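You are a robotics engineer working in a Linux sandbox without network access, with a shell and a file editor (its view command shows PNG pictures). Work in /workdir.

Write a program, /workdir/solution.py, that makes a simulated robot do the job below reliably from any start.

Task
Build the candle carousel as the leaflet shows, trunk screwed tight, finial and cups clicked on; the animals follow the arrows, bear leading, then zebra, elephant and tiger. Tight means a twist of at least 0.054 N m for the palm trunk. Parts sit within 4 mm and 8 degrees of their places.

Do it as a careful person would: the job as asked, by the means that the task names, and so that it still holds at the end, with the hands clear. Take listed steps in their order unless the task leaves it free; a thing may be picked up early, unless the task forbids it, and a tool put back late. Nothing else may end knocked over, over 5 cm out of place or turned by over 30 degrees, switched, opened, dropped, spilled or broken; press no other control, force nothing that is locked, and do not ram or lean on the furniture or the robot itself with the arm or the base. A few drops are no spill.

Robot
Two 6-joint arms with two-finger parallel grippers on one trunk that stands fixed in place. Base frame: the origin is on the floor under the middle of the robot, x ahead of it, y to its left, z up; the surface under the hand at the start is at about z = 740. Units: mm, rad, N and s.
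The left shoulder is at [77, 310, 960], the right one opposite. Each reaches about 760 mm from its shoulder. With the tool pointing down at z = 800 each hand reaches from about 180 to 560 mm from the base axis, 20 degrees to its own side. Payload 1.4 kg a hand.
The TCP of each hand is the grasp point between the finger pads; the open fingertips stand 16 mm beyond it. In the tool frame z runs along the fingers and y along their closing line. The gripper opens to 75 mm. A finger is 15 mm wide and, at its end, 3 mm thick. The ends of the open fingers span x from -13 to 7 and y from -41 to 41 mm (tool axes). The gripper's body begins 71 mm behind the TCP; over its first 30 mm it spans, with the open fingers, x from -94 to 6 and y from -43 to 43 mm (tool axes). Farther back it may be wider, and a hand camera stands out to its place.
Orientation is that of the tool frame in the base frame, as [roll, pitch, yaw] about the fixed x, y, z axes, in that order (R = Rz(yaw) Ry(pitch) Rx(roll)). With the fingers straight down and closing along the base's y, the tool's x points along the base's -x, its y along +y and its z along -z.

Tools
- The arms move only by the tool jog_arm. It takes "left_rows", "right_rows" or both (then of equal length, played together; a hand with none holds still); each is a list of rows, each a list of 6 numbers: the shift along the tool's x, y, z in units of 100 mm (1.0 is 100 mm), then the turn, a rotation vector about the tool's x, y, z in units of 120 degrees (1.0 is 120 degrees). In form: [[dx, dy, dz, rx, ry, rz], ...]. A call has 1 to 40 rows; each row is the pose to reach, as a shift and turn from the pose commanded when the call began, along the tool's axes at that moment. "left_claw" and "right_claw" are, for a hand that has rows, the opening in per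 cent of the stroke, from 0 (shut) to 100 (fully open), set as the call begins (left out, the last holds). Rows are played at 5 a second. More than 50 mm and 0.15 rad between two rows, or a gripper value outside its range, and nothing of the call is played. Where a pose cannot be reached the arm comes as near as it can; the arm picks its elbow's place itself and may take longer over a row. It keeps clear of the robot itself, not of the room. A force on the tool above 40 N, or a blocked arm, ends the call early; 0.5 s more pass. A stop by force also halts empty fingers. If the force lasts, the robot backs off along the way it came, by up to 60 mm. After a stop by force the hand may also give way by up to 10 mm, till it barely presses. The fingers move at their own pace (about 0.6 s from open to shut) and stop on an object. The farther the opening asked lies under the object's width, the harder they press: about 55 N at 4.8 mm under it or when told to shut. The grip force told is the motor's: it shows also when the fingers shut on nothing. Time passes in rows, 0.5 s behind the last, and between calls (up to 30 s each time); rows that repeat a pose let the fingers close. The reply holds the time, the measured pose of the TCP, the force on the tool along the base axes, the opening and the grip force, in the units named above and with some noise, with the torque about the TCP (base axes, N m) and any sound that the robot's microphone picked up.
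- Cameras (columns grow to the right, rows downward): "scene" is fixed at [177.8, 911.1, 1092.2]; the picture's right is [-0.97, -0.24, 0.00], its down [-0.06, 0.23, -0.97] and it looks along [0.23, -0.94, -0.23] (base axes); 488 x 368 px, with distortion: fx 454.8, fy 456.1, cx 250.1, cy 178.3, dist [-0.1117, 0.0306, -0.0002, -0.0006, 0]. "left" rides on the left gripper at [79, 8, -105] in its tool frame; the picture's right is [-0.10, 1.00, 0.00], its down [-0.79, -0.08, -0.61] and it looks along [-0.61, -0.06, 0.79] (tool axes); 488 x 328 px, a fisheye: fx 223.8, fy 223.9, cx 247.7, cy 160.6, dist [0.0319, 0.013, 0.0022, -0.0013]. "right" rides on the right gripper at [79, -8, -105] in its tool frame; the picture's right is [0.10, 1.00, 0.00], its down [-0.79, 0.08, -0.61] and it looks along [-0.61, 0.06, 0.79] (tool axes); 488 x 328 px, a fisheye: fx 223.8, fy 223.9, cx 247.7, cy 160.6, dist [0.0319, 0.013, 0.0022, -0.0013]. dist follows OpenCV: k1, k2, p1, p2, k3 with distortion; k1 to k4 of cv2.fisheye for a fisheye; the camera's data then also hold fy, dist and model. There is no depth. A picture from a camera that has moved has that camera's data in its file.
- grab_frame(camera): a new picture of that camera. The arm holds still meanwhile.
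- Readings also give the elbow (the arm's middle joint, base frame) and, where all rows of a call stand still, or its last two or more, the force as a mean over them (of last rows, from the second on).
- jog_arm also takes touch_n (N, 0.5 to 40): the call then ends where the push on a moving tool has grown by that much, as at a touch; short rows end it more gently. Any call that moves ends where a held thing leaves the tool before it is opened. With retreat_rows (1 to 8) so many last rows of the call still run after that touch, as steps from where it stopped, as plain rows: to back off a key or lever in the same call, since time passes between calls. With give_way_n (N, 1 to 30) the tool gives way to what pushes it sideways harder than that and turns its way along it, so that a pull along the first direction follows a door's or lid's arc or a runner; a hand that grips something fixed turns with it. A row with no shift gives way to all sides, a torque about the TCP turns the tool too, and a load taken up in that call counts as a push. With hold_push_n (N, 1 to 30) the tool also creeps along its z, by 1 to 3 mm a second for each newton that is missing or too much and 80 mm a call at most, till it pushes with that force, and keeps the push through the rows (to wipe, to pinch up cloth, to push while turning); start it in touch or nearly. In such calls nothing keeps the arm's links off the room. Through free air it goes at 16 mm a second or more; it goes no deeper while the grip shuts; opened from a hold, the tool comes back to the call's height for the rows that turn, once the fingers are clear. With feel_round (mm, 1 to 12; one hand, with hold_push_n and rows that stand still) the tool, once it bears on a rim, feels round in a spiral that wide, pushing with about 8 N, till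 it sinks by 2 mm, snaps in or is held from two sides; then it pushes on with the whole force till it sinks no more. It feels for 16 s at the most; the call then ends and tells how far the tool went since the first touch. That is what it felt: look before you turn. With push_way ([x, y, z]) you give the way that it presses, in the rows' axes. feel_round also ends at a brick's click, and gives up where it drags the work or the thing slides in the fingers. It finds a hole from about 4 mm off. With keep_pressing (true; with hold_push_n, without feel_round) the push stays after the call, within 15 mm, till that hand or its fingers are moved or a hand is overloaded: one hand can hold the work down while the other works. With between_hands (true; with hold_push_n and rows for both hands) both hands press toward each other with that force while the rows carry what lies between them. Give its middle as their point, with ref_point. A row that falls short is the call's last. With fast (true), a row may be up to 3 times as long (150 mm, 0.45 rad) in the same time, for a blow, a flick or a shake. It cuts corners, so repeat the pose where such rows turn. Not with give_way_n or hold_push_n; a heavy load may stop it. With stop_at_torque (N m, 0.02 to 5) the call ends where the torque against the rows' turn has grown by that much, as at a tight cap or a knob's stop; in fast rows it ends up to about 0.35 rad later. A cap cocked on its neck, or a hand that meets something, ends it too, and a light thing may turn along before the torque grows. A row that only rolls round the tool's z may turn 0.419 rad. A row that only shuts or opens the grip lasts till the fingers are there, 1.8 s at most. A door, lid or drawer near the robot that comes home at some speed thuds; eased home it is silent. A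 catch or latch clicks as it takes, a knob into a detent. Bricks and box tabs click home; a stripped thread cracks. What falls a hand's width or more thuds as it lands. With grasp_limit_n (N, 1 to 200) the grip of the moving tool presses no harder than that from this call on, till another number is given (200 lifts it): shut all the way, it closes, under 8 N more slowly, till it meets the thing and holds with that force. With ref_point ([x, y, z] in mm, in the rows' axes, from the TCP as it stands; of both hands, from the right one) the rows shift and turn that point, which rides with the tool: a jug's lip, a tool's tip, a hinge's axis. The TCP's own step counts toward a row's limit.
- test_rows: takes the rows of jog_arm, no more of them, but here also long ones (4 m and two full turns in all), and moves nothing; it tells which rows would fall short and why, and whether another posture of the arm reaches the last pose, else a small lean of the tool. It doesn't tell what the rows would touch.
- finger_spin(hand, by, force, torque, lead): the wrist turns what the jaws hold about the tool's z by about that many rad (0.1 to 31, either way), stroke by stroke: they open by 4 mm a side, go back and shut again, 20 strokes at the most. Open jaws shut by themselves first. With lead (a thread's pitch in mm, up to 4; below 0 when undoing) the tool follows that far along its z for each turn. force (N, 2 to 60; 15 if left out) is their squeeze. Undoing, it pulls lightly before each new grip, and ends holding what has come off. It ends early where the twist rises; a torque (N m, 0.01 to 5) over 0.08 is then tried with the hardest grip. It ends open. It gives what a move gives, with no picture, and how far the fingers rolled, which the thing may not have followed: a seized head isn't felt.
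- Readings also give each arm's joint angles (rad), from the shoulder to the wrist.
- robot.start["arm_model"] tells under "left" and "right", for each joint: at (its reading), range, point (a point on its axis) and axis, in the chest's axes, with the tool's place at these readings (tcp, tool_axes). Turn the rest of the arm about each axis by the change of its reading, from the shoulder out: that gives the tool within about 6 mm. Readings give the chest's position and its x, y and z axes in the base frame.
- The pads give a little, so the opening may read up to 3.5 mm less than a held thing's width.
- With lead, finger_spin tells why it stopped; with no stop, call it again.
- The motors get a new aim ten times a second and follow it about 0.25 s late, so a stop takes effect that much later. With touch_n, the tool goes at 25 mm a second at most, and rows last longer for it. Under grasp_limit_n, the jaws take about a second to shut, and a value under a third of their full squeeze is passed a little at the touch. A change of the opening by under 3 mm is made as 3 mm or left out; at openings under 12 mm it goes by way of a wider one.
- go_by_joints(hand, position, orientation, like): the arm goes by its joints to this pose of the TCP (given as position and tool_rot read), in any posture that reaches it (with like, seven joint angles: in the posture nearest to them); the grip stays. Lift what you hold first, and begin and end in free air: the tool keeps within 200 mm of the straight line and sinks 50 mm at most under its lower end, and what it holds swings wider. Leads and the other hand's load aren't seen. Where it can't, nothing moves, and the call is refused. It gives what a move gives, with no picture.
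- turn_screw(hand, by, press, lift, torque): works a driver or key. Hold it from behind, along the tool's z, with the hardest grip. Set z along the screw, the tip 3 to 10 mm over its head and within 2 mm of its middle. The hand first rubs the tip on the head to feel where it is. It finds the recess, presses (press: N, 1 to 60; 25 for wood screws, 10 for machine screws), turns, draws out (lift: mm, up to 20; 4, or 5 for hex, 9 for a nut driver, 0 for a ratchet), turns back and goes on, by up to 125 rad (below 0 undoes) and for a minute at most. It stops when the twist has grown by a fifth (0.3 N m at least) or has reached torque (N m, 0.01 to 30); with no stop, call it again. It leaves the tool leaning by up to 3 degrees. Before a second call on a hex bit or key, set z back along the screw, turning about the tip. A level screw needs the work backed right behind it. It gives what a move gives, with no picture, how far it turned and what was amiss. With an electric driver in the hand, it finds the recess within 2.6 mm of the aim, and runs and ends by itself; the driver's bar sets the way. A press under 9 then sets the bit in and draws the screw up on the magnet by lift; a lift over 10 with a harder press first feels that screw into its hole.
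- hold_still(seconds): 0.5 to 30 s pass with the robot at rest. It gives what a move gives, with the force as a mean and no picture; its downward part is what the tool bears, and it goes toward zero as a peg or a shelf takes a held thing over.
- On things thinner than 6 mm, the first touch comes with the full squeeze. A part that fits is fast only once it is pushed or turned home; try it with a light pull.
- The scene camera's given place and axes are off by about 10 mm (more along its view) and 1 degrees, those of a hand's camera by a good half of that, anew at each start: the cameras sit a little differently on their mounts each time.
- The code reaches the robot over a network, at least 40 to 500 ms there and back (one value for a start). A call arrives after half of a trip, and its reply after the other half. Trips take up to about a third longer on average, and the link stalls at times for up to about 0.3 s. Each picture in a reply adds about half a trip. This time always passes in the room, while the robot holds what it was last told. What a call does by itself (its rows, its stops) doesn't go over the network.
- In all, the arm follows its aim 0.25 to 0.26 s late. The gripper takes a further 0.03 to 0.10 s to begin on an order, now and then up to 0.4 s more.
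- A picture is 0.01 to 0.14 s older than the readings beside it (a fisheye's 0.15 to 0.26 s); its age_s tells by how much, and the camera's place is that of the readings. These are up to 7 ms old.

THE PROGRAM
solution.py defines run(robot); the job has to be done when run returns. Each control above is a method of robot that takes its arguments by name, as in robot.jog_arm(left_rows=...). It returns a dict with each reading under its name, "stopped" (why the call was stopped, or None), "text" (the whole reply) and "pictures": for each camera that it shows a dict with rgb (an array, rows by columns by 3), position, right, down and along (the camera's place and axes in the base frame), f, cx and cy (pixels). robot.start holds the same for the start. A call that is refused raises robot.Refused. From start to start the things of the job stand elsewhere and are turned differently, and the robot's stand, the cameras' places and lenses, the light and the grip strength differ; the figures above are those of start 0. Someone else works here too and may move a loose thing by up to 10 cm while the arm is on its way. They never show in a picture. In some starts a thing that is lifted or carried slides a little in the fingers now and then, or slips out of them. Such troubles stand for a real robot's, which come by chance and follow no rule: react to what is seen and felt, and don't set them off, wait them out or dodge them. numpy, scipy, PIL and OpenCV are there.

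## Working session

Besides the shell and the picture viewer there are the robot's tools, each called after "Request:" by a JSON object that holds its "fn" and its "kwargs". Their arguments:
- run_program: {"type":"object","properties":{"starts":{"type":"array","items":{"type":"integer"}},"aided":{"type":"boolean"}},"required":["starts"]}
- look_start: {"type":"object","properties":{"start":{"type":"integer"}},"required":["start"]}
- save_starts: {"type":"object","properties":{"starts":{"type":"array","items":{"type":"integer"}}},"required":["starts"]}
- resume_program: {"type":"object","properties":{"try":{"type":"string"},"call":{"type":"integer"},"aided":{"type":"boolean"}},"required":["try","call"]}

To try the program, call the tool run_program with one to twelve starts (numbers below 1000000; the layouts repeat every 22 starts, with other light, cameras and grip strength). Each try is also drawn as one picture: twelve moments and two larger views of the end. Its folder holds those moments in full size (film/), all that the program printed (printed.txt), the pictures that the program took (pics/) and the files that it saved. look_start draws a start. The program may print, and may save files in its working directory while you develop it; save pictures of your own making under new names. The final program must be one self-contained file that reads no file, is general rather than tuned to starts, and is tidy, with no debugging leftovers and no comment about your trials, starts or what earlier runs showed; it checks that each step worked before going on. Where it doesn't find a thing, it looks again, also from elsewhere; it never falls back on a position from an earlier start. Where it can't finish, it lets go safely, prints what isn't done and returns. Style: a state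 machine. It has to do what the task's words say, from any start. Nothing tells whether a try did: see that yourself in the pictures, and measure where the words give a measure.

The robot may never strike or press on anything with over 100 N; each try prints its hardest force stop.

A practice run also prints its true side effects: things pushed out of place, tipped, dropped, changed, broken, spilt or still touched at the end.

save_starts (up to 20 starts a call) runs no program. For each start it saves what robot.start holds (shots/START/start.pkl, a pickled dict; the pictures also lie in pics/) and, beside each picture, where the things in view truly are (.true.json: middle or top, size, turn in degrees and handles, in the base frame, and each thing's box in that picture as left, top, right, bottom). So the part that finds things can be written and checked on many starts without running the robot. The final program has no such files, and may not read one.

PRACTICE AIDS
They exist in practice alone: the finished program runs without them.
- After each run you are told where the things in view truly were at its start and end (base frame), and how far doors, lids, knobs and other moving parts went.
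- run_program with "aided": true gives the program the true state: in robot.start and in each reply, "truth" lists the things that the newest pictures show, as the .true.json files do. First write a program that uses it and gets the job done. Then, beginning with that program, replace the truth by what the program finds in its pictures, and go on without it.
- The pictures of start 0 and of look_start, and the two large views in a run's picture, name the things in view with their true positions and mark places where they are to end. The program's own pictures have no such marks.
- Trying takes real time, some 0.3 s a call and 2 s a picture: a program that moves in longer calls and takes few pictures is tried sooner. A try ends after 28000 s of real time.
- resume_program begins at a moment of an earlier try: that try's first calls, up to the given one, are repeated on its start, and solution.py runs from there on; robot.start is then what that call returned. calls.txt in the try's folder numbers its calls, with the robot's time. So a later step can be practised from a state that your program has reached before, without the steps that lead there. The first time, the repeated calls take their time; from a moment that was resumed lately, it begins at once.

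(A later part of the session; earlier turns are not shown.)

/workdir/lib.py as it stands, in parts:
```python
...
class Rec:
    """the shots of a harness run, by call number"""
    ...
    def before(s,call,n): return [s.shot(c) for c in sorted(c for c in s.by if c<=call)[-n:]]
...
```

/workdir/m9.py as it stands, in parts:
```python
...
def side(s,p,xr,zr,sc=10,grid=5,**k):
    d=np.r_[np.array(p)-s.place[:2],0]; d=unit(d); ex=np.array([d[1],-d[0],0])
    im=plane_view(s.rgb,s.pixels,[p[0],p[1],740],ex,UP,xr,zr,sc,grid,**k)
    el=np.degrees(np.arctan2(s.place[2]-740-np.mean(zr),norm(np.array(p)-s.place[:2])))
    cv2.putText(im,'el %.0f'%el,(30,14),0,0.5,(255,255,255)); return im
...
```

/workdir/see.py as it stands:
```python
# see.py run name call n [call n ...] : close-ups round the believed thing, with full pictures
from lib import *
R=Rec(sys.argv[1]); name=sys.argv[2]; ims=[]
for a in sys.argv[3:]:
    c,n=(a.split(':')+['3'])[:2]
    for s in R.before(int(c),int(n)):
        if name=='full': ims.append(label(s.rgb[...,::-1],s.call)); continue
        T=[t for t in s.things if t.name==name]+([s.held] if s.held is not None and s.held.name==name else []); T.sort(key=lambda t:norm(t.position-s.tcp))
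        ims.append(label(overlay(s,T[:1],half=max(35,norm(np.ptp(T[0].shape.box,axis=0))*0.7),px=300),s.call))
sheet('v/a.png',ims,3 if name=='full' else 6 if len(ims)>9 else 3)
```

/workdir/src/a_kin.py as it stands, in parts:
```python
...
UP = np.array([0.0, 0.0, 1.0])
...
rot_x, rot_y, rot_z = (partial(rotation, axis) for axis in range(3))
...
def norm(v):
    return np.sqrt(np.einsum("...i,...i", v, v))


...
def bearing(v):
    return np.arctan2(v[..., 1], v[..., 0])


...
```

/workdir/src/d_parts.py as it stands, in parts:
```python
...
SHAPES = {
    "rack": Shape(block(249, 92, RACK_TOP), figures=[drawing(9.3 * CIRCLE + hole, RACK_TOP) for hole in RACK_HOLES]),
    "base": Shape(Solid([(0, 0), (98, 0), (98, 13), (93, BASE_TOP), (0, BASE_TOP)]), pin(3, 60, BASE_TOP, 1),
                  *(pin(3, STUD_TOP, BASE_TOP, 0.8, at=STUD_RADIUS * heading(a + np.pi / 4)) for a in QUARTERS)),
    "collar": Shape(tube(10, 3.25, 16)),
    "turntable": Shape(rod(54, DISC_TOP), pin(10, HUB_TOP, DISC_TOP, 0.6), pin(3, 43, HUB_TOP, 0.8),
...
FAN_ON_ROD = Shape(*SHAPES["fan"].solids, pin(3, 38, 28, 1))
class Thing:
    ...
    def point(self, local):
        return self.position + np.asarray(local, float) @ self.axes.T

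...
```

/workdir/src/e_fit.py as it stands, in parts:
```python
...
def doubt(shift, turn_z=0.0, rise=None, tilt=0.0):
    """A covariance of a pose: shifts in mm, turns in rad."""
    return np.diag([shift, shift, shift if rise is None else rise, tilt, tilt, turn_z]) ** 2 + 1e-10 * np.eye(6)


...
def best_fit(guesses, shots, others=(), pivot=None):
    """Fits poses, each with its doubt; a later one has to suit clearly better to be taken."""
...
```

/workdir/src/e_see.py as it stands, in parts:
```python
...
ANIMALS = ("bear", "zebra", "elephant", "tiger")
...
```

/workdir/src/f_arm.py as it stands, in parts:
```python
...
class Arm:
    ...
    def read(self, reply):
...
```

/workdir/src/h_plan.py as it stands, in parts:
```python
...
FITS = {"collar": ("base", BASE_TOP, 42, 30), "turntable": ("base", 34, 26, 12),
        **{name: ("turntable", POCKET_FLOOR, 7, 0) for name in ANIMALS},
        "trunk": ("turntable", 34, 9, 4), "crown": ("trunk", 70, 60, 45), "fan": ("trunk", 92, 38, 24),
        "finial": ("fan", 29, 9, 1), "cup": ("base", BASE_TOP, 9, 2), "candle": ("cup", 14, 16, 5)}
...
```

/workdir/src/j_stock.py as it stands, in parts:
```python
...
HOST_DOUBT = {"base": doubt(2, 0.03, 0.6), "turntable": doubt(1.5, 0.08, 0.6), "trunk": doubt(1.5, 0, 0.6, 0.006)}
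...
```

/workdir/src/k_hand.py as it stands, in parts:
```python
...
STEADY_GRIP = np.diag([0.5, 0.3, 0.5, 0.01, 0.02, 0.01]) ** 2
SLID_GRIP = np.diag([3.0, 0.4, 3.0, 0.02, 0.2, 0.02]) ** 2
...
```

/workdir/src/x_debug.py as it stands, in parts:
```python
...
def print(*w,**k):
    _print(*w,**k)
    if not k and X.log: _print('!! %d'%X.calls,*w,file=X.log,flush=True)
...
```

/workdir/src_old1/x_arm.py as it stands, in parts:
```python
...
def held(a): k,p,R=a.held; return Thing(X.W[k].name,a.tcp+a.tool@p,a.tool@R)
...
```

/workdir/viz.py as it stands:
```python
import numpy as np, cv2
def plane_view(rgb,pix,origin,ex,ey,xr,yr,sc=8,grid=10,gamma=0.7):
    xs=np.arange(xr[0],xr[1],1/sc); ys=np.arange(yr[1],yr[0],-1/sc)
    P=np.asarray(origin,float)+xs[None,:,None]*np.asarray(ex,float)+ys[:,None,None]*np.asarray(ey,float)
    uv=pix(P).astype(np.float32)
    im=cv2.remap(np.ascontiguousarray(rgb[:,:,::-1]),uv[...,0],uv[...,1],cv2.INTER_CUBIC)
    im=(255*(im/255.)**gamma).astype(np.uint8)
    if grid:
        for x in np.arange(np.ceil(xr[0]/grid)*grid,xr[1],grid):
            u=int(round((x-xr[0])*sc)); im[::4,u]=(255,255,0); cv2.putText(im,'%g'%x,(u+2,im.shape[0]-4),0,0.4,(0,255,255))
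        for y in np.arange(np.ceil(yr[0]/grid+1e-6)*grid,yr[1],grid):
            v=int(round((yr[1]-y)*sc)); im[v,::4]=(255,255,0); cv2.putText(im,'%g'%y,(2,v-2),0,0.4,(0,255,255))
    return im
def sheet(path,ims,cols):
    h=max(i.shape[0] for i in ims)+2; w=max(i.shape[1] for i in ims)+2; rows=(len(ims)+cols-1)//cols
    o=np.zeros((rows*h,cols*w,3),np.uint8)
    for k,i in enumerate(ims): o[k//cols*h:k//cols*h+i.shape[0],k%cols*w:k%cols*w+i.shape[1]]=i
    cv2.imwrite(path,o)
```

View /workdir/v/a.png

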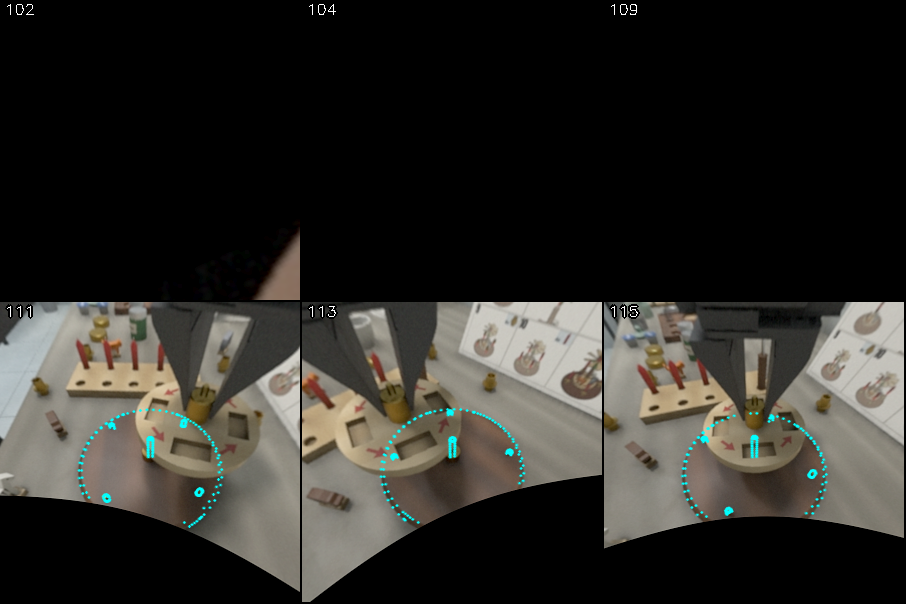

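```bash
cd /workdir; cat > k3.py <<'EOF'
from lib import *
import re
NAMES={'base':'carousel base','collar':'brass collar','turntable':'carousel turntable','crown':'palm crown','fan':'carousel fan','finial':'brass finial','cup':'candle cup','candle':'thin red candle','trunk':'palm trunk',**{a:'wooden '+a for a in ANIMALS}}
def mid(t):
    c=SHAPES[t.name].box.mean(0).copy()
    if t.name in ANIMALS: x=SHAPES[t.name].solids[1].outline[:,0]; c[0]=(x.min()+x.max())/2
    return t.point(c)
def true_of(s,t):
    T=[np.array(x['centre']) for x in s.truth or [] if x['name']==NAMES[t.name]]
    T=[x for x in T if norm(x-mid(t))<25]
    return min(T,key=lambda x:norm(x-mid(t))) if T else np.full(3,np.nan)
def pecks(run):
    L=open(Rec(run).dir+'/log.txt').read().split('\n'); o=[]; look=None
    for l in L:
        w=l.split()
        if len(w)>2 and w[1:3]==['in','hand']: look=int(w[0])
        if len(w)>2 and w[1]=='peck': o.append((look,w[2],w[3],w[-1],l))
    return o
if __name__=='__main__':
  for run in sys.argv[1:]:
    R=Rec(run); last=None; n=0
    for call,name,ypp,res,l in pecks(run):
        n=n+1 if name==last else 0; last=name
        if n>1 and res!='IN': continue
        S=R.before(call,3); s=S[-1]; hosts=[t for t in s.things if t.name==FITS[name][0]]; host=min(hosts,key=lambda t:norm((t.position-s.held.position)[:2]))
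        if name=='finial': host.shape=FAN_ON_ROD
        h=best_fit([(host,p) for p in (HOST_DOUBT.get(host.name,doubt(1.5,0,.7)),)],S,[t for t in s.things if t is not host]+[s.held])
        to_room=np.kron(np.eye(2),s.tool); p=best_fit([(s.held,to_room@p@to_room.T) for p in (STEADY_GRIP,SLID_GRIP)],[s],pivot=s.tcp+6*s.tool[:,2])
        eh=mid(h)-true_of(s,h); ep=mid(p)-true_of(s,p); F=rot_z(bearing(np.cross(s.tool[:,1],UP)))
        print(run,call,s.side[0],'%-9s %-8s'%(name,ypp),'host',(eh@F).round(1),'held',(ep@F).round(1),'rel',((ep-eh)@F).round(1),'m %.2f %.2f'%(h.match,p.match),res)
EOF
export OMP_NUM_THREADS=1; python3 k3.py 76 74 79 71 83 72
```

```text
76 84 r collar    30/13    host [1.  0.9 0.1] held [ 1.9 -0.2 -0.4] rel [ 0.9 -1.1 -0.6] m 0.70 0.82 IN
76 115 r turntable 61/15    host [0.9 0.9 0.2] held [-1.9 -0.   3.4] rel [-2.8 -1.   3.2] m 0.59 0.73 MISS
76 128 r turntable 60/15    host [0.9 0.8 0.2] held [-5.1  0.6  6.4] rel [-5.9 -0.2  6.2] m 0.58 0.69 MISS
76 739 r turntable 51/35    host [0.  0.8 0.2] held [-1.4  0.2 15.2] rel [-1.5 -0.6 15. ] m 0.54 0.31 IN
76 793 r bear      -12/34   host [-0.6  0.4  1.3] held [ 1.5 -0.2  0. ] rel [ 2.1 -0.6 -1.3] m 0.75 0.56 IN
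76 826 r zebra     77/0     host [-0.   1.5  1.5] held [1.3 0.5 1.4] rel [ 1.3 -1.  -0.1] m 0.71 0.66 MISS
76 839 r zebra     77/1     host [0.7 0.9 1.3] held [1.1 0.2 1.4] rel [ 0.4 -0.7  0.1] m 0.76 0.64 MISS
76 904 r zebra     79/20    host [-0.   0.8  1.2] held [0.1 0.4 1.8] rel [ 0.2 -0.4  0.6] m 0.73 0.69 IN
76 936 l elephant  -9/47    host [-1.4  0.6  1.2] held [-1.2  0.3  1.5] rel [ 0.3 -0.3  0.2] m 0.75 0.68 IN
76 968 l tiger     -98/24   host [ 0.2 -0.1  1.3] held [ 1.2 -0.4  0.9] rel [ 1.  -0.2 -0.3] m 0.70 0.63 IN
76 999 l trunk     -47/55   host [-0.7 -0.2  0.9] held [12.1  0.2 -1.2] rel [12.8  0.3 -2.1] m 0.60 0.83 IN
76 1146 r crown     24/15    host [ 0.9 -0.   0.4] held [ 6.   0.6 -3.1] rel [ 5.1  0.6 -3.6] m 0.68 0.70 MISS
76 1159 r crown     24/15    host [1.  0.2 0.3] held [ 4.1 -0.2 -1.6] rel [ 3.1 -0.3 -1.9] m 0.68 0.64 IN
76 1195 r fan       24/27    host [0.9 1.  0.1] held [0.7 0.4 0.5] rel [-0.1 -0.6  0.4] m 0.91 0.79 MISS
76 1208 r fan       24/27    host [0.6 0.8 0.1] held [ 0.7 -0.8  0.1] rel [ 0.1 -1.6  0. ] m 0.94 0.78 IN
76 1244 r finial    134/-40  host [0.7 1.3 0.3] held [-0.3  2.1 -0.2] rel [-1.1  0.7 -0.5] m 0.86 0.75 IN
76 1303 l cup       -50/51   host [-0.2  0.4 -0.2] held [nan nan nan] rel [nan nan nan] m 0.65 0.64 IN
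76 1365 r cup       49/64    host [-0.4  1.4 -0.5] held [nan nan nan] rel [nan nan nan] m 0.67 0.69 IN
76 1457 r cup       60/65    host [-0.9  1.  -0.2] held [nan nan nan] rel [nan nan nan] m 0.66 0.62 IN
76 1545 l cup       -110/51  host [ 2.   1.6 -0.1] held [ 1.  -0.1  0.5] rel [-1.1 -1.7  0.6] m 0.56 0.65 IN
74 84 r collar    30/13    host [0.5 0.2 0.1] held [ 3.4 -0.8 -2.3] rel [ 2.9 -1.  -2.4] m 0.72 0.87 MISS
74 95 r collar    30/13    host [0.7 0.  0.2] held [ 3.1 -0.7 -2.1] rel [ 2.4 -0.7 -2.3] m 0.69 0.84 IN
74 127 r turntable 59/25    host [ 0.3 -0.9  0.2] held [-0.4 -0.7  1.4] rel [-0.8  0.2  1.2] m 0.62 0.75 MISS
74 140 r turntable 59/25    host [ 0.1 -0.5  0.1] held [-1.1 -0.5  1.3] rel [-1.2 -0.1  1.2] m 0.63 0.75 IN
74 193 r bear      70/41    host [-1.6 -1.1  0.6] held [-1.3 -2.  -0.2] rel [ 0.3 -0.9 -0.8] m 0.80 0.68 IN
74 227 r zebra     -20/25   host [0.6 0.3 0.9] held [-0.1  0.2  1.9] rel [-0.7 -0.1  1. ] m 0.78 0.69 IN
74 310 r elephant  69/5     host [-0.8  0.   1. ] held [-0.2 -0.5  4.9] rel [ 0.5 -0.5  3.9] m 0.76 0.73 MISS
74 320 r elephant  67/5     host [0.1 0.9 1.3] held [-0.5 -0.8  3.4] rel [-0.6 -1.7  2.1] m 0.77 0.71 MISS
74 440 r elephant  64/31    host [-0.8  0.1  1.1] held [-0.1  0.2  1.3] rel [0.7 0.1 0.3] m 0.80 0.80 IN
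74 475 r tiger     -25/4    host [0.7 0.9 1. ] held [1.2 0.9 1.6] rel [0.4 0.  0.7] m 0.74 0.71 MISS
74 488 r tiger     -25/4    host [1.2 1.1 1. ] held [1.3 0.5 1.3] rel [ 0.1 -0.6  0.3] m 0.77 0.75 IN
74 525 l trunk     -44/51   host [ 0.8 -0.7  1. ] held [ 6.2 -1.1  2.1] rel [ 5.5 -0.4  1.1] m 0.70 0.77 MISS
74 536 l trunk     -43/52   host [ 0.7 -0.8  1.1] held [ 6.1 -2.2  1.6] rel [ 5.4 -1.4  0.4] m 0.73 0.77 MISS
74 562 l trunk     -43/51   host [ 0.7 -0.5  1.1] held [7.3 0.9 2.3] rel [6.6 1.4 1.3] m 0.75 0.75 IN
74 710 l crown     -50/56   host [ 1.8 -0.3  0.8] held [ 2.  -0.9  1.1] rel [ 0.2 -0.6  0.4] m 0.67 0.85 MISS
74 721 l crown     -50/56   host [ 2.  -0.8  0.7] held [ 2.4 -1.2  0.9] rel [ 0.4 -0.5  0.3] m 0.66 0.84 IN
74 756 r fan       29/22    host [-1.4  0.8  0. ] held [ 1.2  0.1 -0. ] rel [ 2.6 -0.6 -0.1] m 0.93 0.84 IN
74 791 r finial    29/63    host [-0.9 -0.2 -0.5] held [-0.8 -0.6  1.2] rel [ 0.1 -0.4  1.7] m 0.71 0.79 IN
74 845 l cup       -49/54   host [ 0.9 -0.9  0. ] held [nan nan nan] rel [nan nan nan] m 0.65 0.76 IN
74 900 r cup       40/51    host [-1.6 -0.3 -0.7] held [nan nan nan] rel [nan nan nan] m 0.72 0.75 IN
74 955 l cup       80/-39   host [-0.6 -0.1  0. ] held [nan nan nan] rel [nan nan nan] m 0.46 0.84 IN
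79 85 r collar    8/49     host [-3.8  1.6  0.1] held [-1.7  2.   0.1] rel [ 2.1  0.4 -0. ] m 0.72 0.81 IN
79 116 r turntable 36/25    host [-1.5  3.2  0.2] held [-1.4  2.9  1. ] rel [ 0.1 -0.3  0.8] m 0.63 0.81 IN
79 151 r bear      55/16    host [-0.9  3.3  1. ] held [-0.5  2.2 -0. ] rel [ 0.4 -1.1 -1. ] m 0.84 0.65 IN
79 186 r zebra     -35/9    host [-1.6 -0.7  1.1] held [-2.  -0.7  1.1] rel [-0.4 -0.   0.1] m 0.77 0.69 MISS
79 199 r zebra     -35/9    host [-1.9 -0.8  1. ] held [-1.  -0.9  1.2] rel [ 0.9 -0.1  0.2] m 0.80 0.73 IN
79 253 r elephant  55/5     host [-1.1  3.8  1.2] held [0.8 3.2 0.3] rel [ 1.9 -0.6 -1. ] m 0.79 0.75 IN
79 285 r tiger     -35/33   host [-2.8 -0.4  0.9] held [-1.9 -0.1  1.4] rel [0.9 0.3 0.5] m 0.77 0.76 IN
79 319 r trunk     7/47     host [-3.3  1.6  0.9] held [-2.3  0.5  1.5] rel [ 1.  -1.1  0.7] m 0.71 0.73 MISS
79 332 r trunk     6/47     host [-3.9  1.5  1. ] held [-1.4  0.7  1.3] rel [ 2.5 -0.8  0.3] m 0.72 0.74 MISS
79 355 r trunk     8/51     host [-4.   1.5  1. ] held [-2.1  1.1  2. ] rel [ 1.9 -0.4  1. ] m 0.72 0.70 IN
79 531 r crown     15/55    host [-2.5  1.8  0.7] held [-4.9  1.3  2. ] rel [-2.3 -0.6  1.2] m 0.83 0.89 MISS
79 544 r crown     15/55    host [-3.   1.9  0.9] held [-3.5  1.5  1.4] rel [-0.5 -0.4  0.5] m 0.83 0.88 MISS
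79 609 r crown     14/55    host [-2.8  1.9  0.8] held [-3.3  2.5  0.5] rel [-0.5  0.6 -0.3] m 0.82 0.81 IN
79 645 r fan       15/25    host [-3.5  2.5 -0. ] held [ 3.6  2.  -1.9] rel [ 7.1 -0.5 -1.9] m 0.92 0.85 MISS
79 658 r fan       15/25    host [-3.3  2.2  0. ] held [ 5.3  2.1 -4.1] rel [ 8.6 -0.1 -4.1] m 0.85 0.88 MISS
79 766 r fan       15/28    host [-3.4  2.5 -0. ] held [-0.9  1.3  0. ] rel [ 2.5 -1.3  0.1] m 0.93 0.86 IN
79 820 l finial    -54/86   host [-2.6 -2.4  0.8] held [-1.7 -4.4  3.1] rel [ 0.9 -2.   2.3] m 0.74 0.70 IN
79 874 l cup       -40/51   host [-1.2 -1.7  1. ] held [-3.4 -2.   2.6] rel [-2.2 -0.4  1.5] m 0.66 0.79 MISS
79 908 r cup       40/52    host [-2.9  2.4  0.5] held [nan nan nan] rel [nan nan nan] m 0.68 0.70 IN
79 966 l cup       -50/51   host [-0.7 -2.2  0.4] held [-0.3 -3.2  1.6] rel [ 0.4 -1.1  1.2] m 0.68 0.71 IN
71 85 r collar    19/24    host [-3.8  3.2 -0.4] held [-0.6  1.6 -0.1] rel [ 3.3 -1.6  0.3] m 0.67 0.78 IN
71 117 r turntable 57/34    host [-1.2  4.1  0. ] held [-3.1  3.8  1.6] rel [-1.8 -0.3  1.6] m 0.62 0.71 MISS
71 130 r turntable 57/34    host [-1.2  3.9  0. ] held [-3.4  3.5  2.1] rel [-2.2 -0.4  2. ] m 0.60 0.71 IN
71 201 r bear      67/34    host [-1.5  4.5  0.7] held [-1.1  3.8 -0.2] rel [ 0.3 -0.7 -0.9] m 0.79 0.69 MISS
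71 214 r bear      68/34    host [-1.9  4.7  0.7] held [-0.3  3.4 -0.5] rel [ 1.6 -1.3 -1.2] m 0.76 0.71 IN
71 246 r zebra     -22/20   host [-4.3 -0.1  1.2] held [-1.5 -0.6 -0.1] rel [ 2.8 -0.4 -1.3] m 0.79 0.75 MISS
71 256 r zebra     -22/20   host [-4.3  0.6  1.2] held [-2.3 -0.2 -0.3] rel [ 2.1 -0.8 -1.5] m 0.81 0.75 IN
71 289 r elephant  66/47    host [-1.   3.8  0.8] held [-0.1  3.6  0.5] rel [ 0.9 -0.1 -0.3] m 0.71 0.77 IN
71 326 l tiger     -23/48   host [-4.8  0.1  1.4] held [-1.4 -0.1  2.3] rel [ 3.4 -0.2  0.9] m 0.64 0.61 IN
71 358 l trunk     -46/60   host [-5.3 -1.8  1. ] held [11.9 -3.  -1.3] rel [17.2 -1.2 -2.3] m 0.65 0.84 IN
71 510 r crown     20/48    host [-3.4  2.6  0.6] held [-7.5  2.8 10.3] rel [-4.1  0.2  9.7] m 0.76 0.93 MISS
71 523 r crown     19/52    host [-2.9  2.5  0.6] held [-4.6  2.5 13.3] rel [-1.7 -0.  12.7] m 0.78 0.88 MISS
71 683 r crown     20/53    host [-3.6  2.7  0.7] held [-3.   3.   0.8] rel [0.6 0.3 0.1] m 0.79 0.87 IN
83 103 l collar    -36/59   host [-4.2 -1.3  0. ] held [-7.  -4.2  1.3] rel [-2.8 -3.   1.3] m 0.64 0.50 MISS
83 115 l collar    -36/59   host [-3.4 -3.7  0.1] held [-6.  -5.5  1.5] rel [-2.5 -1.8  1.4] m 0.61 0.49 MISS
72 85 r collar    19/12    host [-0.4  1.6 -0. ] held [ 1.8  1.1 -2.2] rel [ 2.1 -0.5 -2.1] m 0.66 0.77 IN
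72 120 r turntable 48/25    host [0.4 1.9 0.1] held [-0.5  1.5  0.5] rel [-1.  -0.4  0.4] m 0.62 0.70 MISS
72 133 r turntable 48/25    host [0.4 1.8 0.1] held [-0.7  1.4  1.7] rel [-1.1 -0.4  1.5] m 0.58 0.67 IN
72 166 r bear      -21/18   host [-1.1  1.1  0.8] held [ 0.8  0.1 -1.1] rel [ 1.9 -1.  -1.9] m 0.75 0.60 MISS
72 179 r bear      -21/17   host [-1.2  0.5  0.8] held [ 0.8  0.5 -0.4] rel [ 2.1 -0.  -1.1] m 0.73 0.62 MISS
72 291 r bear      66/50    host [-1.2  1.6  0.3] held [ 0.6  1.6 -0.7] rel [ 1.8 -0.1 -1. ] m 0.68 0.62 IN
```

```bash
cd /workdir; ls exp; grep -l feel_round exp/* runs/*/solution.py 2>/dev/null | head
```

```text
x_arm.py
x_col.py
x_e10.py
x_e11.py
x_e12.py
x_e13.py
x_e14.py
x_e15.py
x_e16.py
x_e17.py
x_e18.py
x_e19.py
x_e20.py
x_e21.py
x_e22.py
x_e23.py
x_e24.py
x_e25.py
x_e26.py
x_e27.py
x_e28.py
x_e29.py
x_e3.py
x_e30.py
x_e31.py
x_e32.py
x_e4.py
x_e5.py
x_e6.py
x_e7.py
x_e8.py
x_e9.py
x_f1.py
runs/013_start10/solution.py
runs/014_start32/solution.py
runs/015_start32/solution.py
runs/016_start32/solution.py
runs/017_start32/solution.py
runs/018_start32/solution.py
runs/019_start32/solution.py
runs/020_start32/solution.py
runs/021_start32/solution.py
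runs/022_start32/solution.py
```

```bash
cd /workdir; cat src/a_kin.py | sed -n 1,140p
```

```text
"""Builds the candle carousel.

The hands' cameras survey the table, which also calibrates the arms.  A state machine then takes the
leaflet's steps in turn: it plans a hold, picks the part, sets it on its seat, fastens it and checks it.
"""
from collections import Counter
from functools import cache, partial

import cv2
import numpy as np
from scipy import linalg, ndimage, optimize, sparse
from scipy.spatial.transform import Rotation

cv2.setNumThreads(1)

# ---------------------------------------------------------------- geometry

UP = np.array([0.0, 0.0, 1.0])
DOWN = np.diag([-1.0, 1.0, -1.0])
TABLE = 740.0


def rotation(axis, angle):
    """Rotations about a base axis, one for each angle."""
    i, j = (axis + 1) % 3, (axis + 2) % 3
    m = np.zeros(np.shape(angle) + (3, 3))
    m[..., axis, axis], m[..., i, i], m[..., j, j] = 1, np.cos(angle), np.cos(angle)
    m[..., j, i], m[..., i, j] = np.sin(angle), -np.sin(angle)
    return m


rot_x, rot_y, rot_z = (partial(rotation, axis) for axis in range(3))


def turn(vector):
    return Rotation.from_rotvec(vector).as_matrix()


def turn_between(a, b):
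    """The rotation vector, in base axes, that takes orientation a to b."""
    return Rotation.from_matrix(b @ a.mT).as_rotvec()


def wrap(angle, period=2 * np.pi):
    return (angle + period / 2) % period - period / 2


def norm(v):
    return np.sqrt(np.einsum("...i,...i", v, v))


def unit(v):
    return v / np.maximum(norm(v), 1e-9)[..., None]


def heading(angle):
    return rot_z(angle)[..., 0]


def bearing(v):
    return np.arctan2(v[..., 1], v[..., 0])


def skew(v):
    o = np.zeros(len(v))
    return np.stack([o, -v[:, 2], v[:, 1], v[:, 2], o, -v[:, 0], -v[:, 1], v[:, 0], o], 1).reshape(-1, 3, 3)


def tool_axes(yaw, pitch, roll=0.0):
    """Fingers down, swung forward by pitch and facing yaw (rad)."""
    return rot_z(yaw) @ rot_y(-pitch) @ rot_x(roll) @ DOWN


# -------------------------------------------------------------- kinematics

SIDES = ("right", "left")
SHOULDER = {"right": np.array([60.0, -300.0, 960.0]), "left": np.array([60.0, 300.0, 960.0])}
UPPER_ARM, FOREARM, FOREARM_BEND, WRIST_LINK = 264.0, np.hypot(245, 60), np.arctan2(245, 60), 74.0
WRIST_TO_TCP = np.array([44.0, 0.0, 166.3])
JOINT_LOW = np.array([-2.5, -1.535, -1.535, -3.106, -1.535, -2.059])
JOINT_HIGH = np.array([2.5, 2.059, 1.483, -0.035, 1.535, 2.059])


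def chain(side, q):
    """Joint origins, joint axes, TCP and tool axes for six joint angles, or for rows of them."""
    q = np.moveaxis(q, -1, 0)
    swing = rot_z(q[0])
    link = swing @ rot_y(q[1] + q[2] + q[3])
    shoulder = SHOULDER[side] + 20 * swing[..., 0]
    elbow = shoulder + UPPER_ARM * (swing @ rot_y(q[1]))[..., 2]
    hinge = elbow + FOREARM * (swing @ rot_y(q[1] + q[2] + FOREARM_BEND))[..., 2]
    wrist = hinge - WRIST_LINK * link[..., 2]
    axes = link @ rot_x(q[4]) @ rot_z(q[5]) @ DOWN
    return (np.stack([shoulder - 20 * swing[..., 0], shoulder, elbow, hinge, wrist, wrist], -2),
            np.stack([swing[..., 2], *[swing[..., 1]] * 3, link[..., 0], -axes[..., 2]], -2),
            wrist + axes @ WRIST_TO_TCP, axes)


def forward(side, q):
    return chain(side, q)[2:]


def jacobian(side, q, point=None):
    """Shift of a point that rides with the tool, and its turn, for each joint."""
    origins, joint_axes, tcp, _ = chain(side, q)
    levers = (tcp if point is None else point)[..., None, :] - origins
    return np.concatenate([np.cross(joint_axes, levers), joint_axes], -1).mT


def inverse(side, position, axes):
    """Joint angles for poses, with the reach (mm) left over."""
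    wrist = position - axes @ WRIST_TO_TCP - SHOULDER[side]
    q0 = np.arctan2(wrist[..., 1], wrist[..., 0])
    c, s = np.cos(q0)[..., None], np.sin(q0)[..., None]
    m = axes @ DOWN
    ahead, across = c * m[..., 0, :] + s * m[..., 1, :], c * m[..., 1, :] - s * m[..., 0, :]
    lean = np.arctan2(ahead[..., 2], m[..., 2, 2])
    x = np.hypot(wrist[..., 0], wrist[..., 1]) - 20 + WRIST_LINK * np.sin(lean)
    z = wrist[..., 2] + WRIST_LINK * np.cos(lean)
    span = np.hypot(x, z)
    bend = np.arccos(np.clip((span ** 2 - UPPER_ARM ** 2 - FOREARM ** 2) / (2 * UPPER_ARM * FOREARM), -1, 1))
    q1 = np.arctan2(x, z) - np.arctan2(FOREARM * np.sin(bend), UPPER_ARM + FOREARM * np.cos(bend))
    q2 = bend - FOREARM_BEND
    q = np.stack([q0, q1, q2, lean - q1 - q2, np.arcsin(np.clip(-across[..., 2], -1, 1)),
                  np.arctan2(across[..., 0], across[..., 1])], -1)
    return q, UPPER_ARM + FOREARM - span


def travel_left(q):
    """How far (rad) the joint that is nearest to a stop still has to go."""
    return np.minimum(q - JOINT_LOW, JOINT_HIGH - q).min(-1)


def holding_torques(side, q):
    """Rough torques (N m) with which the joints bear the arm's weight."""
    origins, joint_axes, _, axes = chain(side, q)
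    masses = ((1.5, origins[..., 1:3, :].mean(-2), 2), (1.0, origins[..., 2:4, :].mean(-2), 3),
              (0.8, origins[..., 4, :], 4), (0.7, origins[..., 4, :] + 70 * axes[..., 2], 6))
    return sum(9.81e-3 * mass * np.cross(joint_axes, centre[..., None, :] - origins)[..., 2] * (np.arange(6) < joints)
               for mass, centre, joints in masses)
```

```bash
cd /workdir; grep -A22 'PLAN zebra' runs/048_start84/log.txt | cut -c1-160 | head -52; echo ======; sed -n '/^302 t508/,$p' runs/048_start72/log.txt | cut -c1-160 | grep -v 'sight [a-y]' | head -40
```

```text
198 t286 cpu39 PLAN zebra
  198 plan zebra [ 472.8 -293.5  740.2] 0.93 start 0.11 right 0/5 [ 2.1  0.  26.9] -> [ 398.9 -180.1  778. ]
198 t286 cpu39 PICK zebra
  205 sight zebra [ 473.9 -293.   740.8] moved [1.  0.5 0.6] [ 0.  -0.  -0.5] 0.62 0.55
!! 212 pick: the fingers shut to 0 mm on the zebra
212 t304 cpu40 RECOVER zebra
213 t306 cpu40 PLAN zebra
  213 plan zebra [ 473.9 -293.   740.8] 1.29 start 0.20 right 0/35 [13.8  0.  22.7] -> [ 398.9 -180.1  778. ]
213 t306 cpu40 PICK zebra
  219 sight zebra [ 475.5 -293.4  740.4] moved [ 1.6 -0.4 -0.5] [-0.  -0.  -4.8] 0.24 0.35
!! 219 pick: the zebra is not where it was
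219 t313 cpu40 RECOVER zebra
220 t315 cpu40 SEARCH 
  229 sight fan [ 427.4 -405.7  739.5] moved [ 1.9 -0.9 -0.3] [0. 0. 0.] 0.85 0.60
  229 found zebra [ 464.6 -316.5  747.5] [0.3 1.  0.1] 0.63 0.38
229 t329 cpu42 PLAN zebra
  229 fetch zebra [ 464.6 -316.5  747.5] 112.49 start 6.34 right width 39.00 hold 9.65 -> [342.9  -3.7 748. ]
229 t329 cpu42 PICK zebra
  236 sight zebra [ 462.8 -317.7  749.4] moved [-1.9 -1.2  1.8] [-4.   2.7 -1.4] 0.74 0.25
!! 242 pick: the fingers shut to 0 mm on the zebra
242 t346 cpu43 RECOVER zebra
243 t347 cpu43 PLAN zebra
  243 fetch zebra [ 462.8 -317.7  749.4] 114.17 start 7.20 right width 42.00 hold 9.90 -> [ 502.8 -321.6  748.6]
243 t347 cpu43 PICK zebra
  249 sight zebra [ 454.2 -321.5  746.7] moved [-8.6 -3.8 -2.7] [  5.7   3.2 -19.7] 0.13 0.10
!! 249 pick: the zebra is not where it was
249 t354 cpu44 RECOVER zebra
250 t356 cpu44 SEARCH 
  259 sight fan [ 427.  -405.4  739.6] moved [ 1.5 -0.6 -0.3] [ 0.  0. -0.] 0.86 0.59
  259 found zebra [ 498.  -344.1  747.5] [-1.   0.2  0.1] 0.63 0.45
259 t372 cpu45 PLAN zebra
  259 fetch fan [ 425.5 -404.8  739.9] 2.83 start 1.08 right width 24.00 hold 1.89 -> [ 390. -405.  740.]
259 t372 cpu50 PICK fan
  266 sight fan [ 426.9 -405.5  739.8] moved [ 1.4 -0.7 -0.1] [-0.  0.  0.] 0.81 0.66
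  272 gripped fan [0.2 0.8 0.5] 19.40 [ 1.3 -0.8  1.4] -17/7
  274 in hand 19.40 [1.4 0.4 0.4] [ 0.3  3.5 -0. ] 0.81
274 t398 cpu51 SET_DOWN fan
  276 in hand 19.40 [0.4 0.1 0.1] [ 0.1  0.9 -0. ] 0.74
281 t407 cpu51 PLAN zebra
  281 fetch zebra [ 498.  -344.1  747.5] 112.21 start 5.88 right width 36.00 hold 9.65 -> [ 510.6 -292.3  748. ]
281 t407 cpu51 PICK zebra
  288 sight zebra [ 499.6 -342.   750.4] moved [1.6 2.1 2.9] [-1.6 -7.5 -1.2] 0.73 0.47
  292 gripped zebra [0.1 0.4 0.8] 29.50 [-0.2  0.8 -1. ] -19/14
  294 in hand 29.50 [-1.4  0.2 -1.3] [ 0.9 -1.4 -1.2] 0.38
294 t423 cpu52 SET_DOWN zebra
  296 in hand 29.50 [ 1.3  1.  -3.7] [-0.1  2.6 -1.9] 0.38
301 t435 cpu52 PLAN zebra
  301 plan zebra [ 511.1 -291.9  748. ] inf start inf right 0/-175 [ -2.1   0.  -20.9] -> [ 398.9 -180.1  778. ]
!! 301 plan: no hand can bring the zebra to its place
301 t435 cpu52 RECOVER zebra
302 t436 cpu52 PLAN zebra
  302 plan zebra [ 511.1 -291.9  748. ] inf start inf right 0/-175 [ -2.1   0.  -20.9] -> [ 398.9 -180.1  778. ]
======
302 t508 cpu43 PLAN zebra
  302 plan zebra [ 294.6 -417.5  740.1] 9.53 start 1.10 right 0/-29 [-12.    0.   23.8] -> ('rest', array([ 345., -255.,  740.]))
302 t508 cpu43 PICK zebra
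  307 sight zebra [ 296.4 -417.2  739.8] moved [ 1.8  0.3 -0.3] [ 0.  -0.  -0.3] 0.52 0.10
!! 307 pick: the zebra is not where it was
307 t518 cpu43 RECOVER zebra
308 t520 cpu43 SEARCH 
317 t538 cpu45 SEARCH 
391 t706 cpu52 SEARCH 
443 t821 cpu57 SEARCH 
  519 found zebra [ 290.8 -413.4  747.5] [-0.3  0.9  0.1] 0.56 0.44
519 t996 cpu63 PLAN zebra
  519 fetch zebra [ 290.8 -413.4  747.5] 113.06 start 6.88 right width 42.00 hold 9.73 -> [ 334.4 -273.2  748. ]
521 t1007 cpu63 PICK zebra
  528 sight zebra [ 291.8 -413.6  749.4] moved [ 1.  -0.2  1.9] [-6.9 -2.5  0. ] 0.66 0.37
!! 528 pick: no room for the right hand at the zebra
528 t1018 cpu63 RECOVER zebra
529 t1020 cpu63 PLAN zebra
!! 529 plan: no hand can get at the zebra
529 t1020 cpu64 RECOVER zebra
530 t1023 cpu64 PLAN zebra
!! 530 plan: no hand can get at the zebra
530 t1023 cpu65 RECOVER zebra
531 t1025 cpu65 PLAN zebra
!! 531 plan: no hand can get at the zebra
531 t1025 cpu66 RECOVER zebra
532 t1028 cpu66 PLAN zebra
!! 532 plan: no hand can get at the zebra
532 t1028 cpu67 FINISH zebra
!! 534 not done: zebra, elephant, tiger, trunk, crown, fan, finial, cup, cup, cup, cup, candle, candle, candle, candle
  534 END t1034 cpu67
```

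```bash
cd /workdir; sed -n 198,214p runs/048_start84/calls.txt | cut -c1-220; python3 - <<'EOF'
from lib import *
for run in ('84','72'):
    R=Rec(run); last=None
    for x in R.d:
        for t in x['truth'] or []:
            if 'zebra' in t['name']:
                k=(t['centre'],t['yaw'],t['tilt'])
                if k!=last: print(run,x['call'],x['tag'],k); last=k
EOF
python3 see.py 84 full 205:3 219:3
```

```text
198 285.9 s grab_frame
199 289.6 s jog_arm
200 290.7 s jog_arm
201 291.0 s grab_frame
202 292.8 s jog_arm
203 293.1 s grab_frame
204 295.0 s jog_arm
205 295.2 s grab_frame
206 296.8 s jog_arm
207 298.2 s jog_arm
208 299.4 s jog_arm
209 300.7 s jog_arm
210 301.9 s jog_arm
211 303.1 s jog_arm
212 304.3 s jog_arm
213 305.6 s hold_still
214 308.5 s jog_arm
84 6 survey ([477.0, -294.0, 763.0], -10.0, 0)
84 205 pick ([478.0, -288.0, 764.0], -10.0, 14)
84 215 pick ([475.0, -297.0, 747.0], -19.0, 93)
84 245 pick ([479.0, -337.0, 747.0], 75.0, 93)
84 274 pick ([481.0, -334.0, 747.0], 75.0, 93)
84 294 pick ([483.0, -329.0, 773.0], 87.0, 96)
84 296 set_down ([506.0, -313.0, 773.0], -170.0, 88)
72 6 survey ([299.0, -418.0, 763.0], 20.0, 0)
72 311 search ([288.0, -394.0, 747.0], 19.0, 93)
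```

View /workdir/v/a.png

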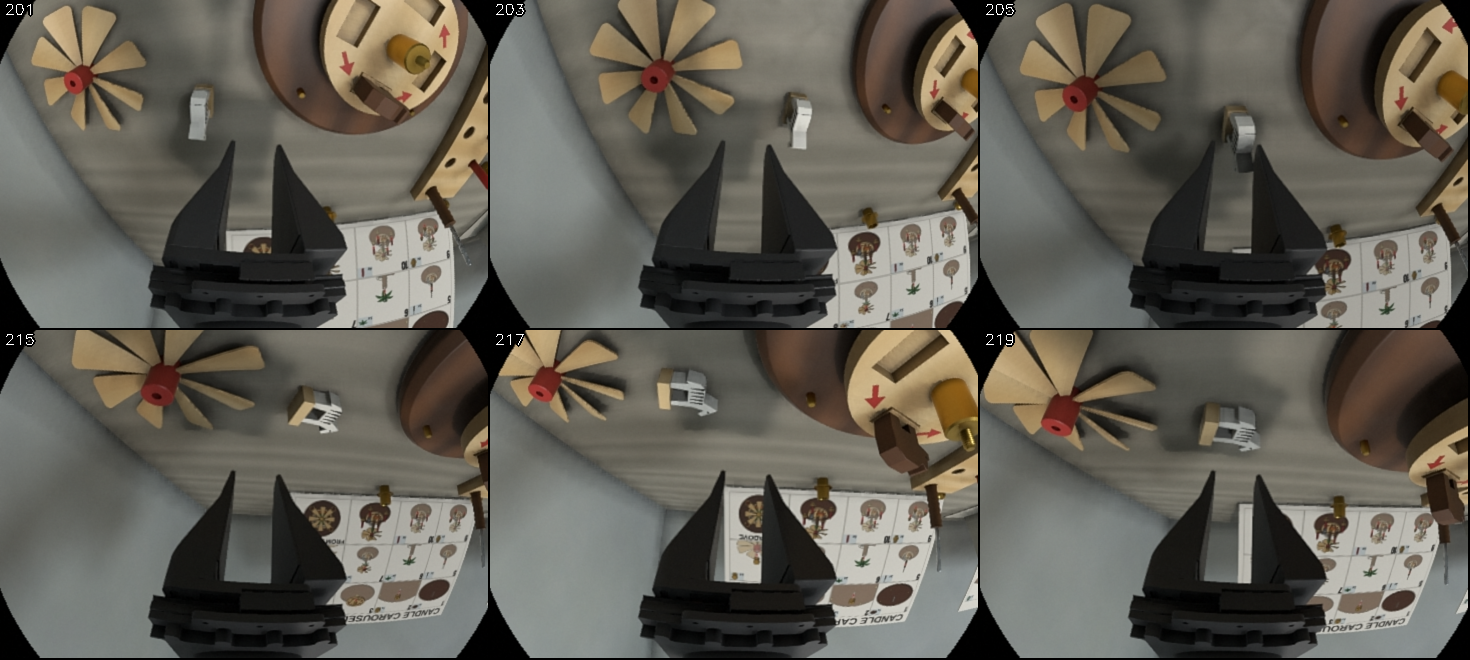

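```bash
cd /workdir; python3 - <<'EOF'
from lib import *
R=Rec('83'); last={}
for x in R.d:
    for t in x['truth'] or []:
        if 'collar' in t['name'] or 'finial' in t['name']:
            k=(t['centre'],t['yaw'],t['tilt'])
            if k!=last.get(t['name']) and x['call']<120: print(t['name'],x['call'],x['tag'],k); last[t['name']]=k
EOF
grep found runs/048_start83/log.txt | head -20 | tail -7;  python3 see.py 83 collar 69:3 91:3 103:3
```

```text
brass collar 6 survey ([682.0, -417.0, 748.0], 32.0, 0)
brass finial 6 survey ([683.0, 148.0, 750.0], 140.0, 85)
brass collar 75 pick ([684.0, -416.0, 769.0], 31.0, 1)
brass collar 77 set_down ([374.0, 190.0, 776.0], 142.0, 9)
brass collar 87 pick ([374.0, 188.0, 748.0], 142.0, 0)
brass collar 97 pick ([376.0, 190.0, 772.0], 141.0, 0)
brass collar 99 insert ([613.0, -53.0, 847.0], 86.0, 74)
brass collar 101 insert ([558.0, -130.0, 849.0], 85.0, 74)
brass collar 103 insert ([588.0, -88.0, 817.0], 86.0, 74)
brass collar 111 insert ([613.0, -50.0, 844.0], 87.0, 73)
brass collar 113 insert ([559.0, -132.0, 853.0], 84.0, 75)
brass collar 115 insert ([588.0, -88.0, 820.0], 85.0, 74)
  62 found tiger [327.4   7.8 740.6] [-0. -0.  1.] 0.72 0.60
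  62 found collar [ 677.1 -407.7  749.9] [-0.4 -0.9 -0. ] 0.78 0.84
  62 found finial [669.  141.9 748.8] [0.8 0.5 0.1] 0.76 0.88
  62 found cup [ 361.7 -158.1  740. ] [-0. -0.  1.] 0.72 0.90
  62 found cup [345.  140.5 739.9] [-0. -0.  1.] 0.76 0.85
  62 found cup [617.6 194.5 739.8] [0. 0. 1.] 0.73 0.85
  62 found cup [460.2 185.7 739.7] [ 0. -0.  1.] 0.75 0.80Traceback (most recent call last):
  File "/workdir/see.py", line 9, in <module>
    ims.append(label(overlay(s,T[:1],half=max(35,norm(np.ptp(T[0].shape.box,axis=0))*0.7),px=300),s.call))
                                                             ~^^^
IndexError: list index out of range
```

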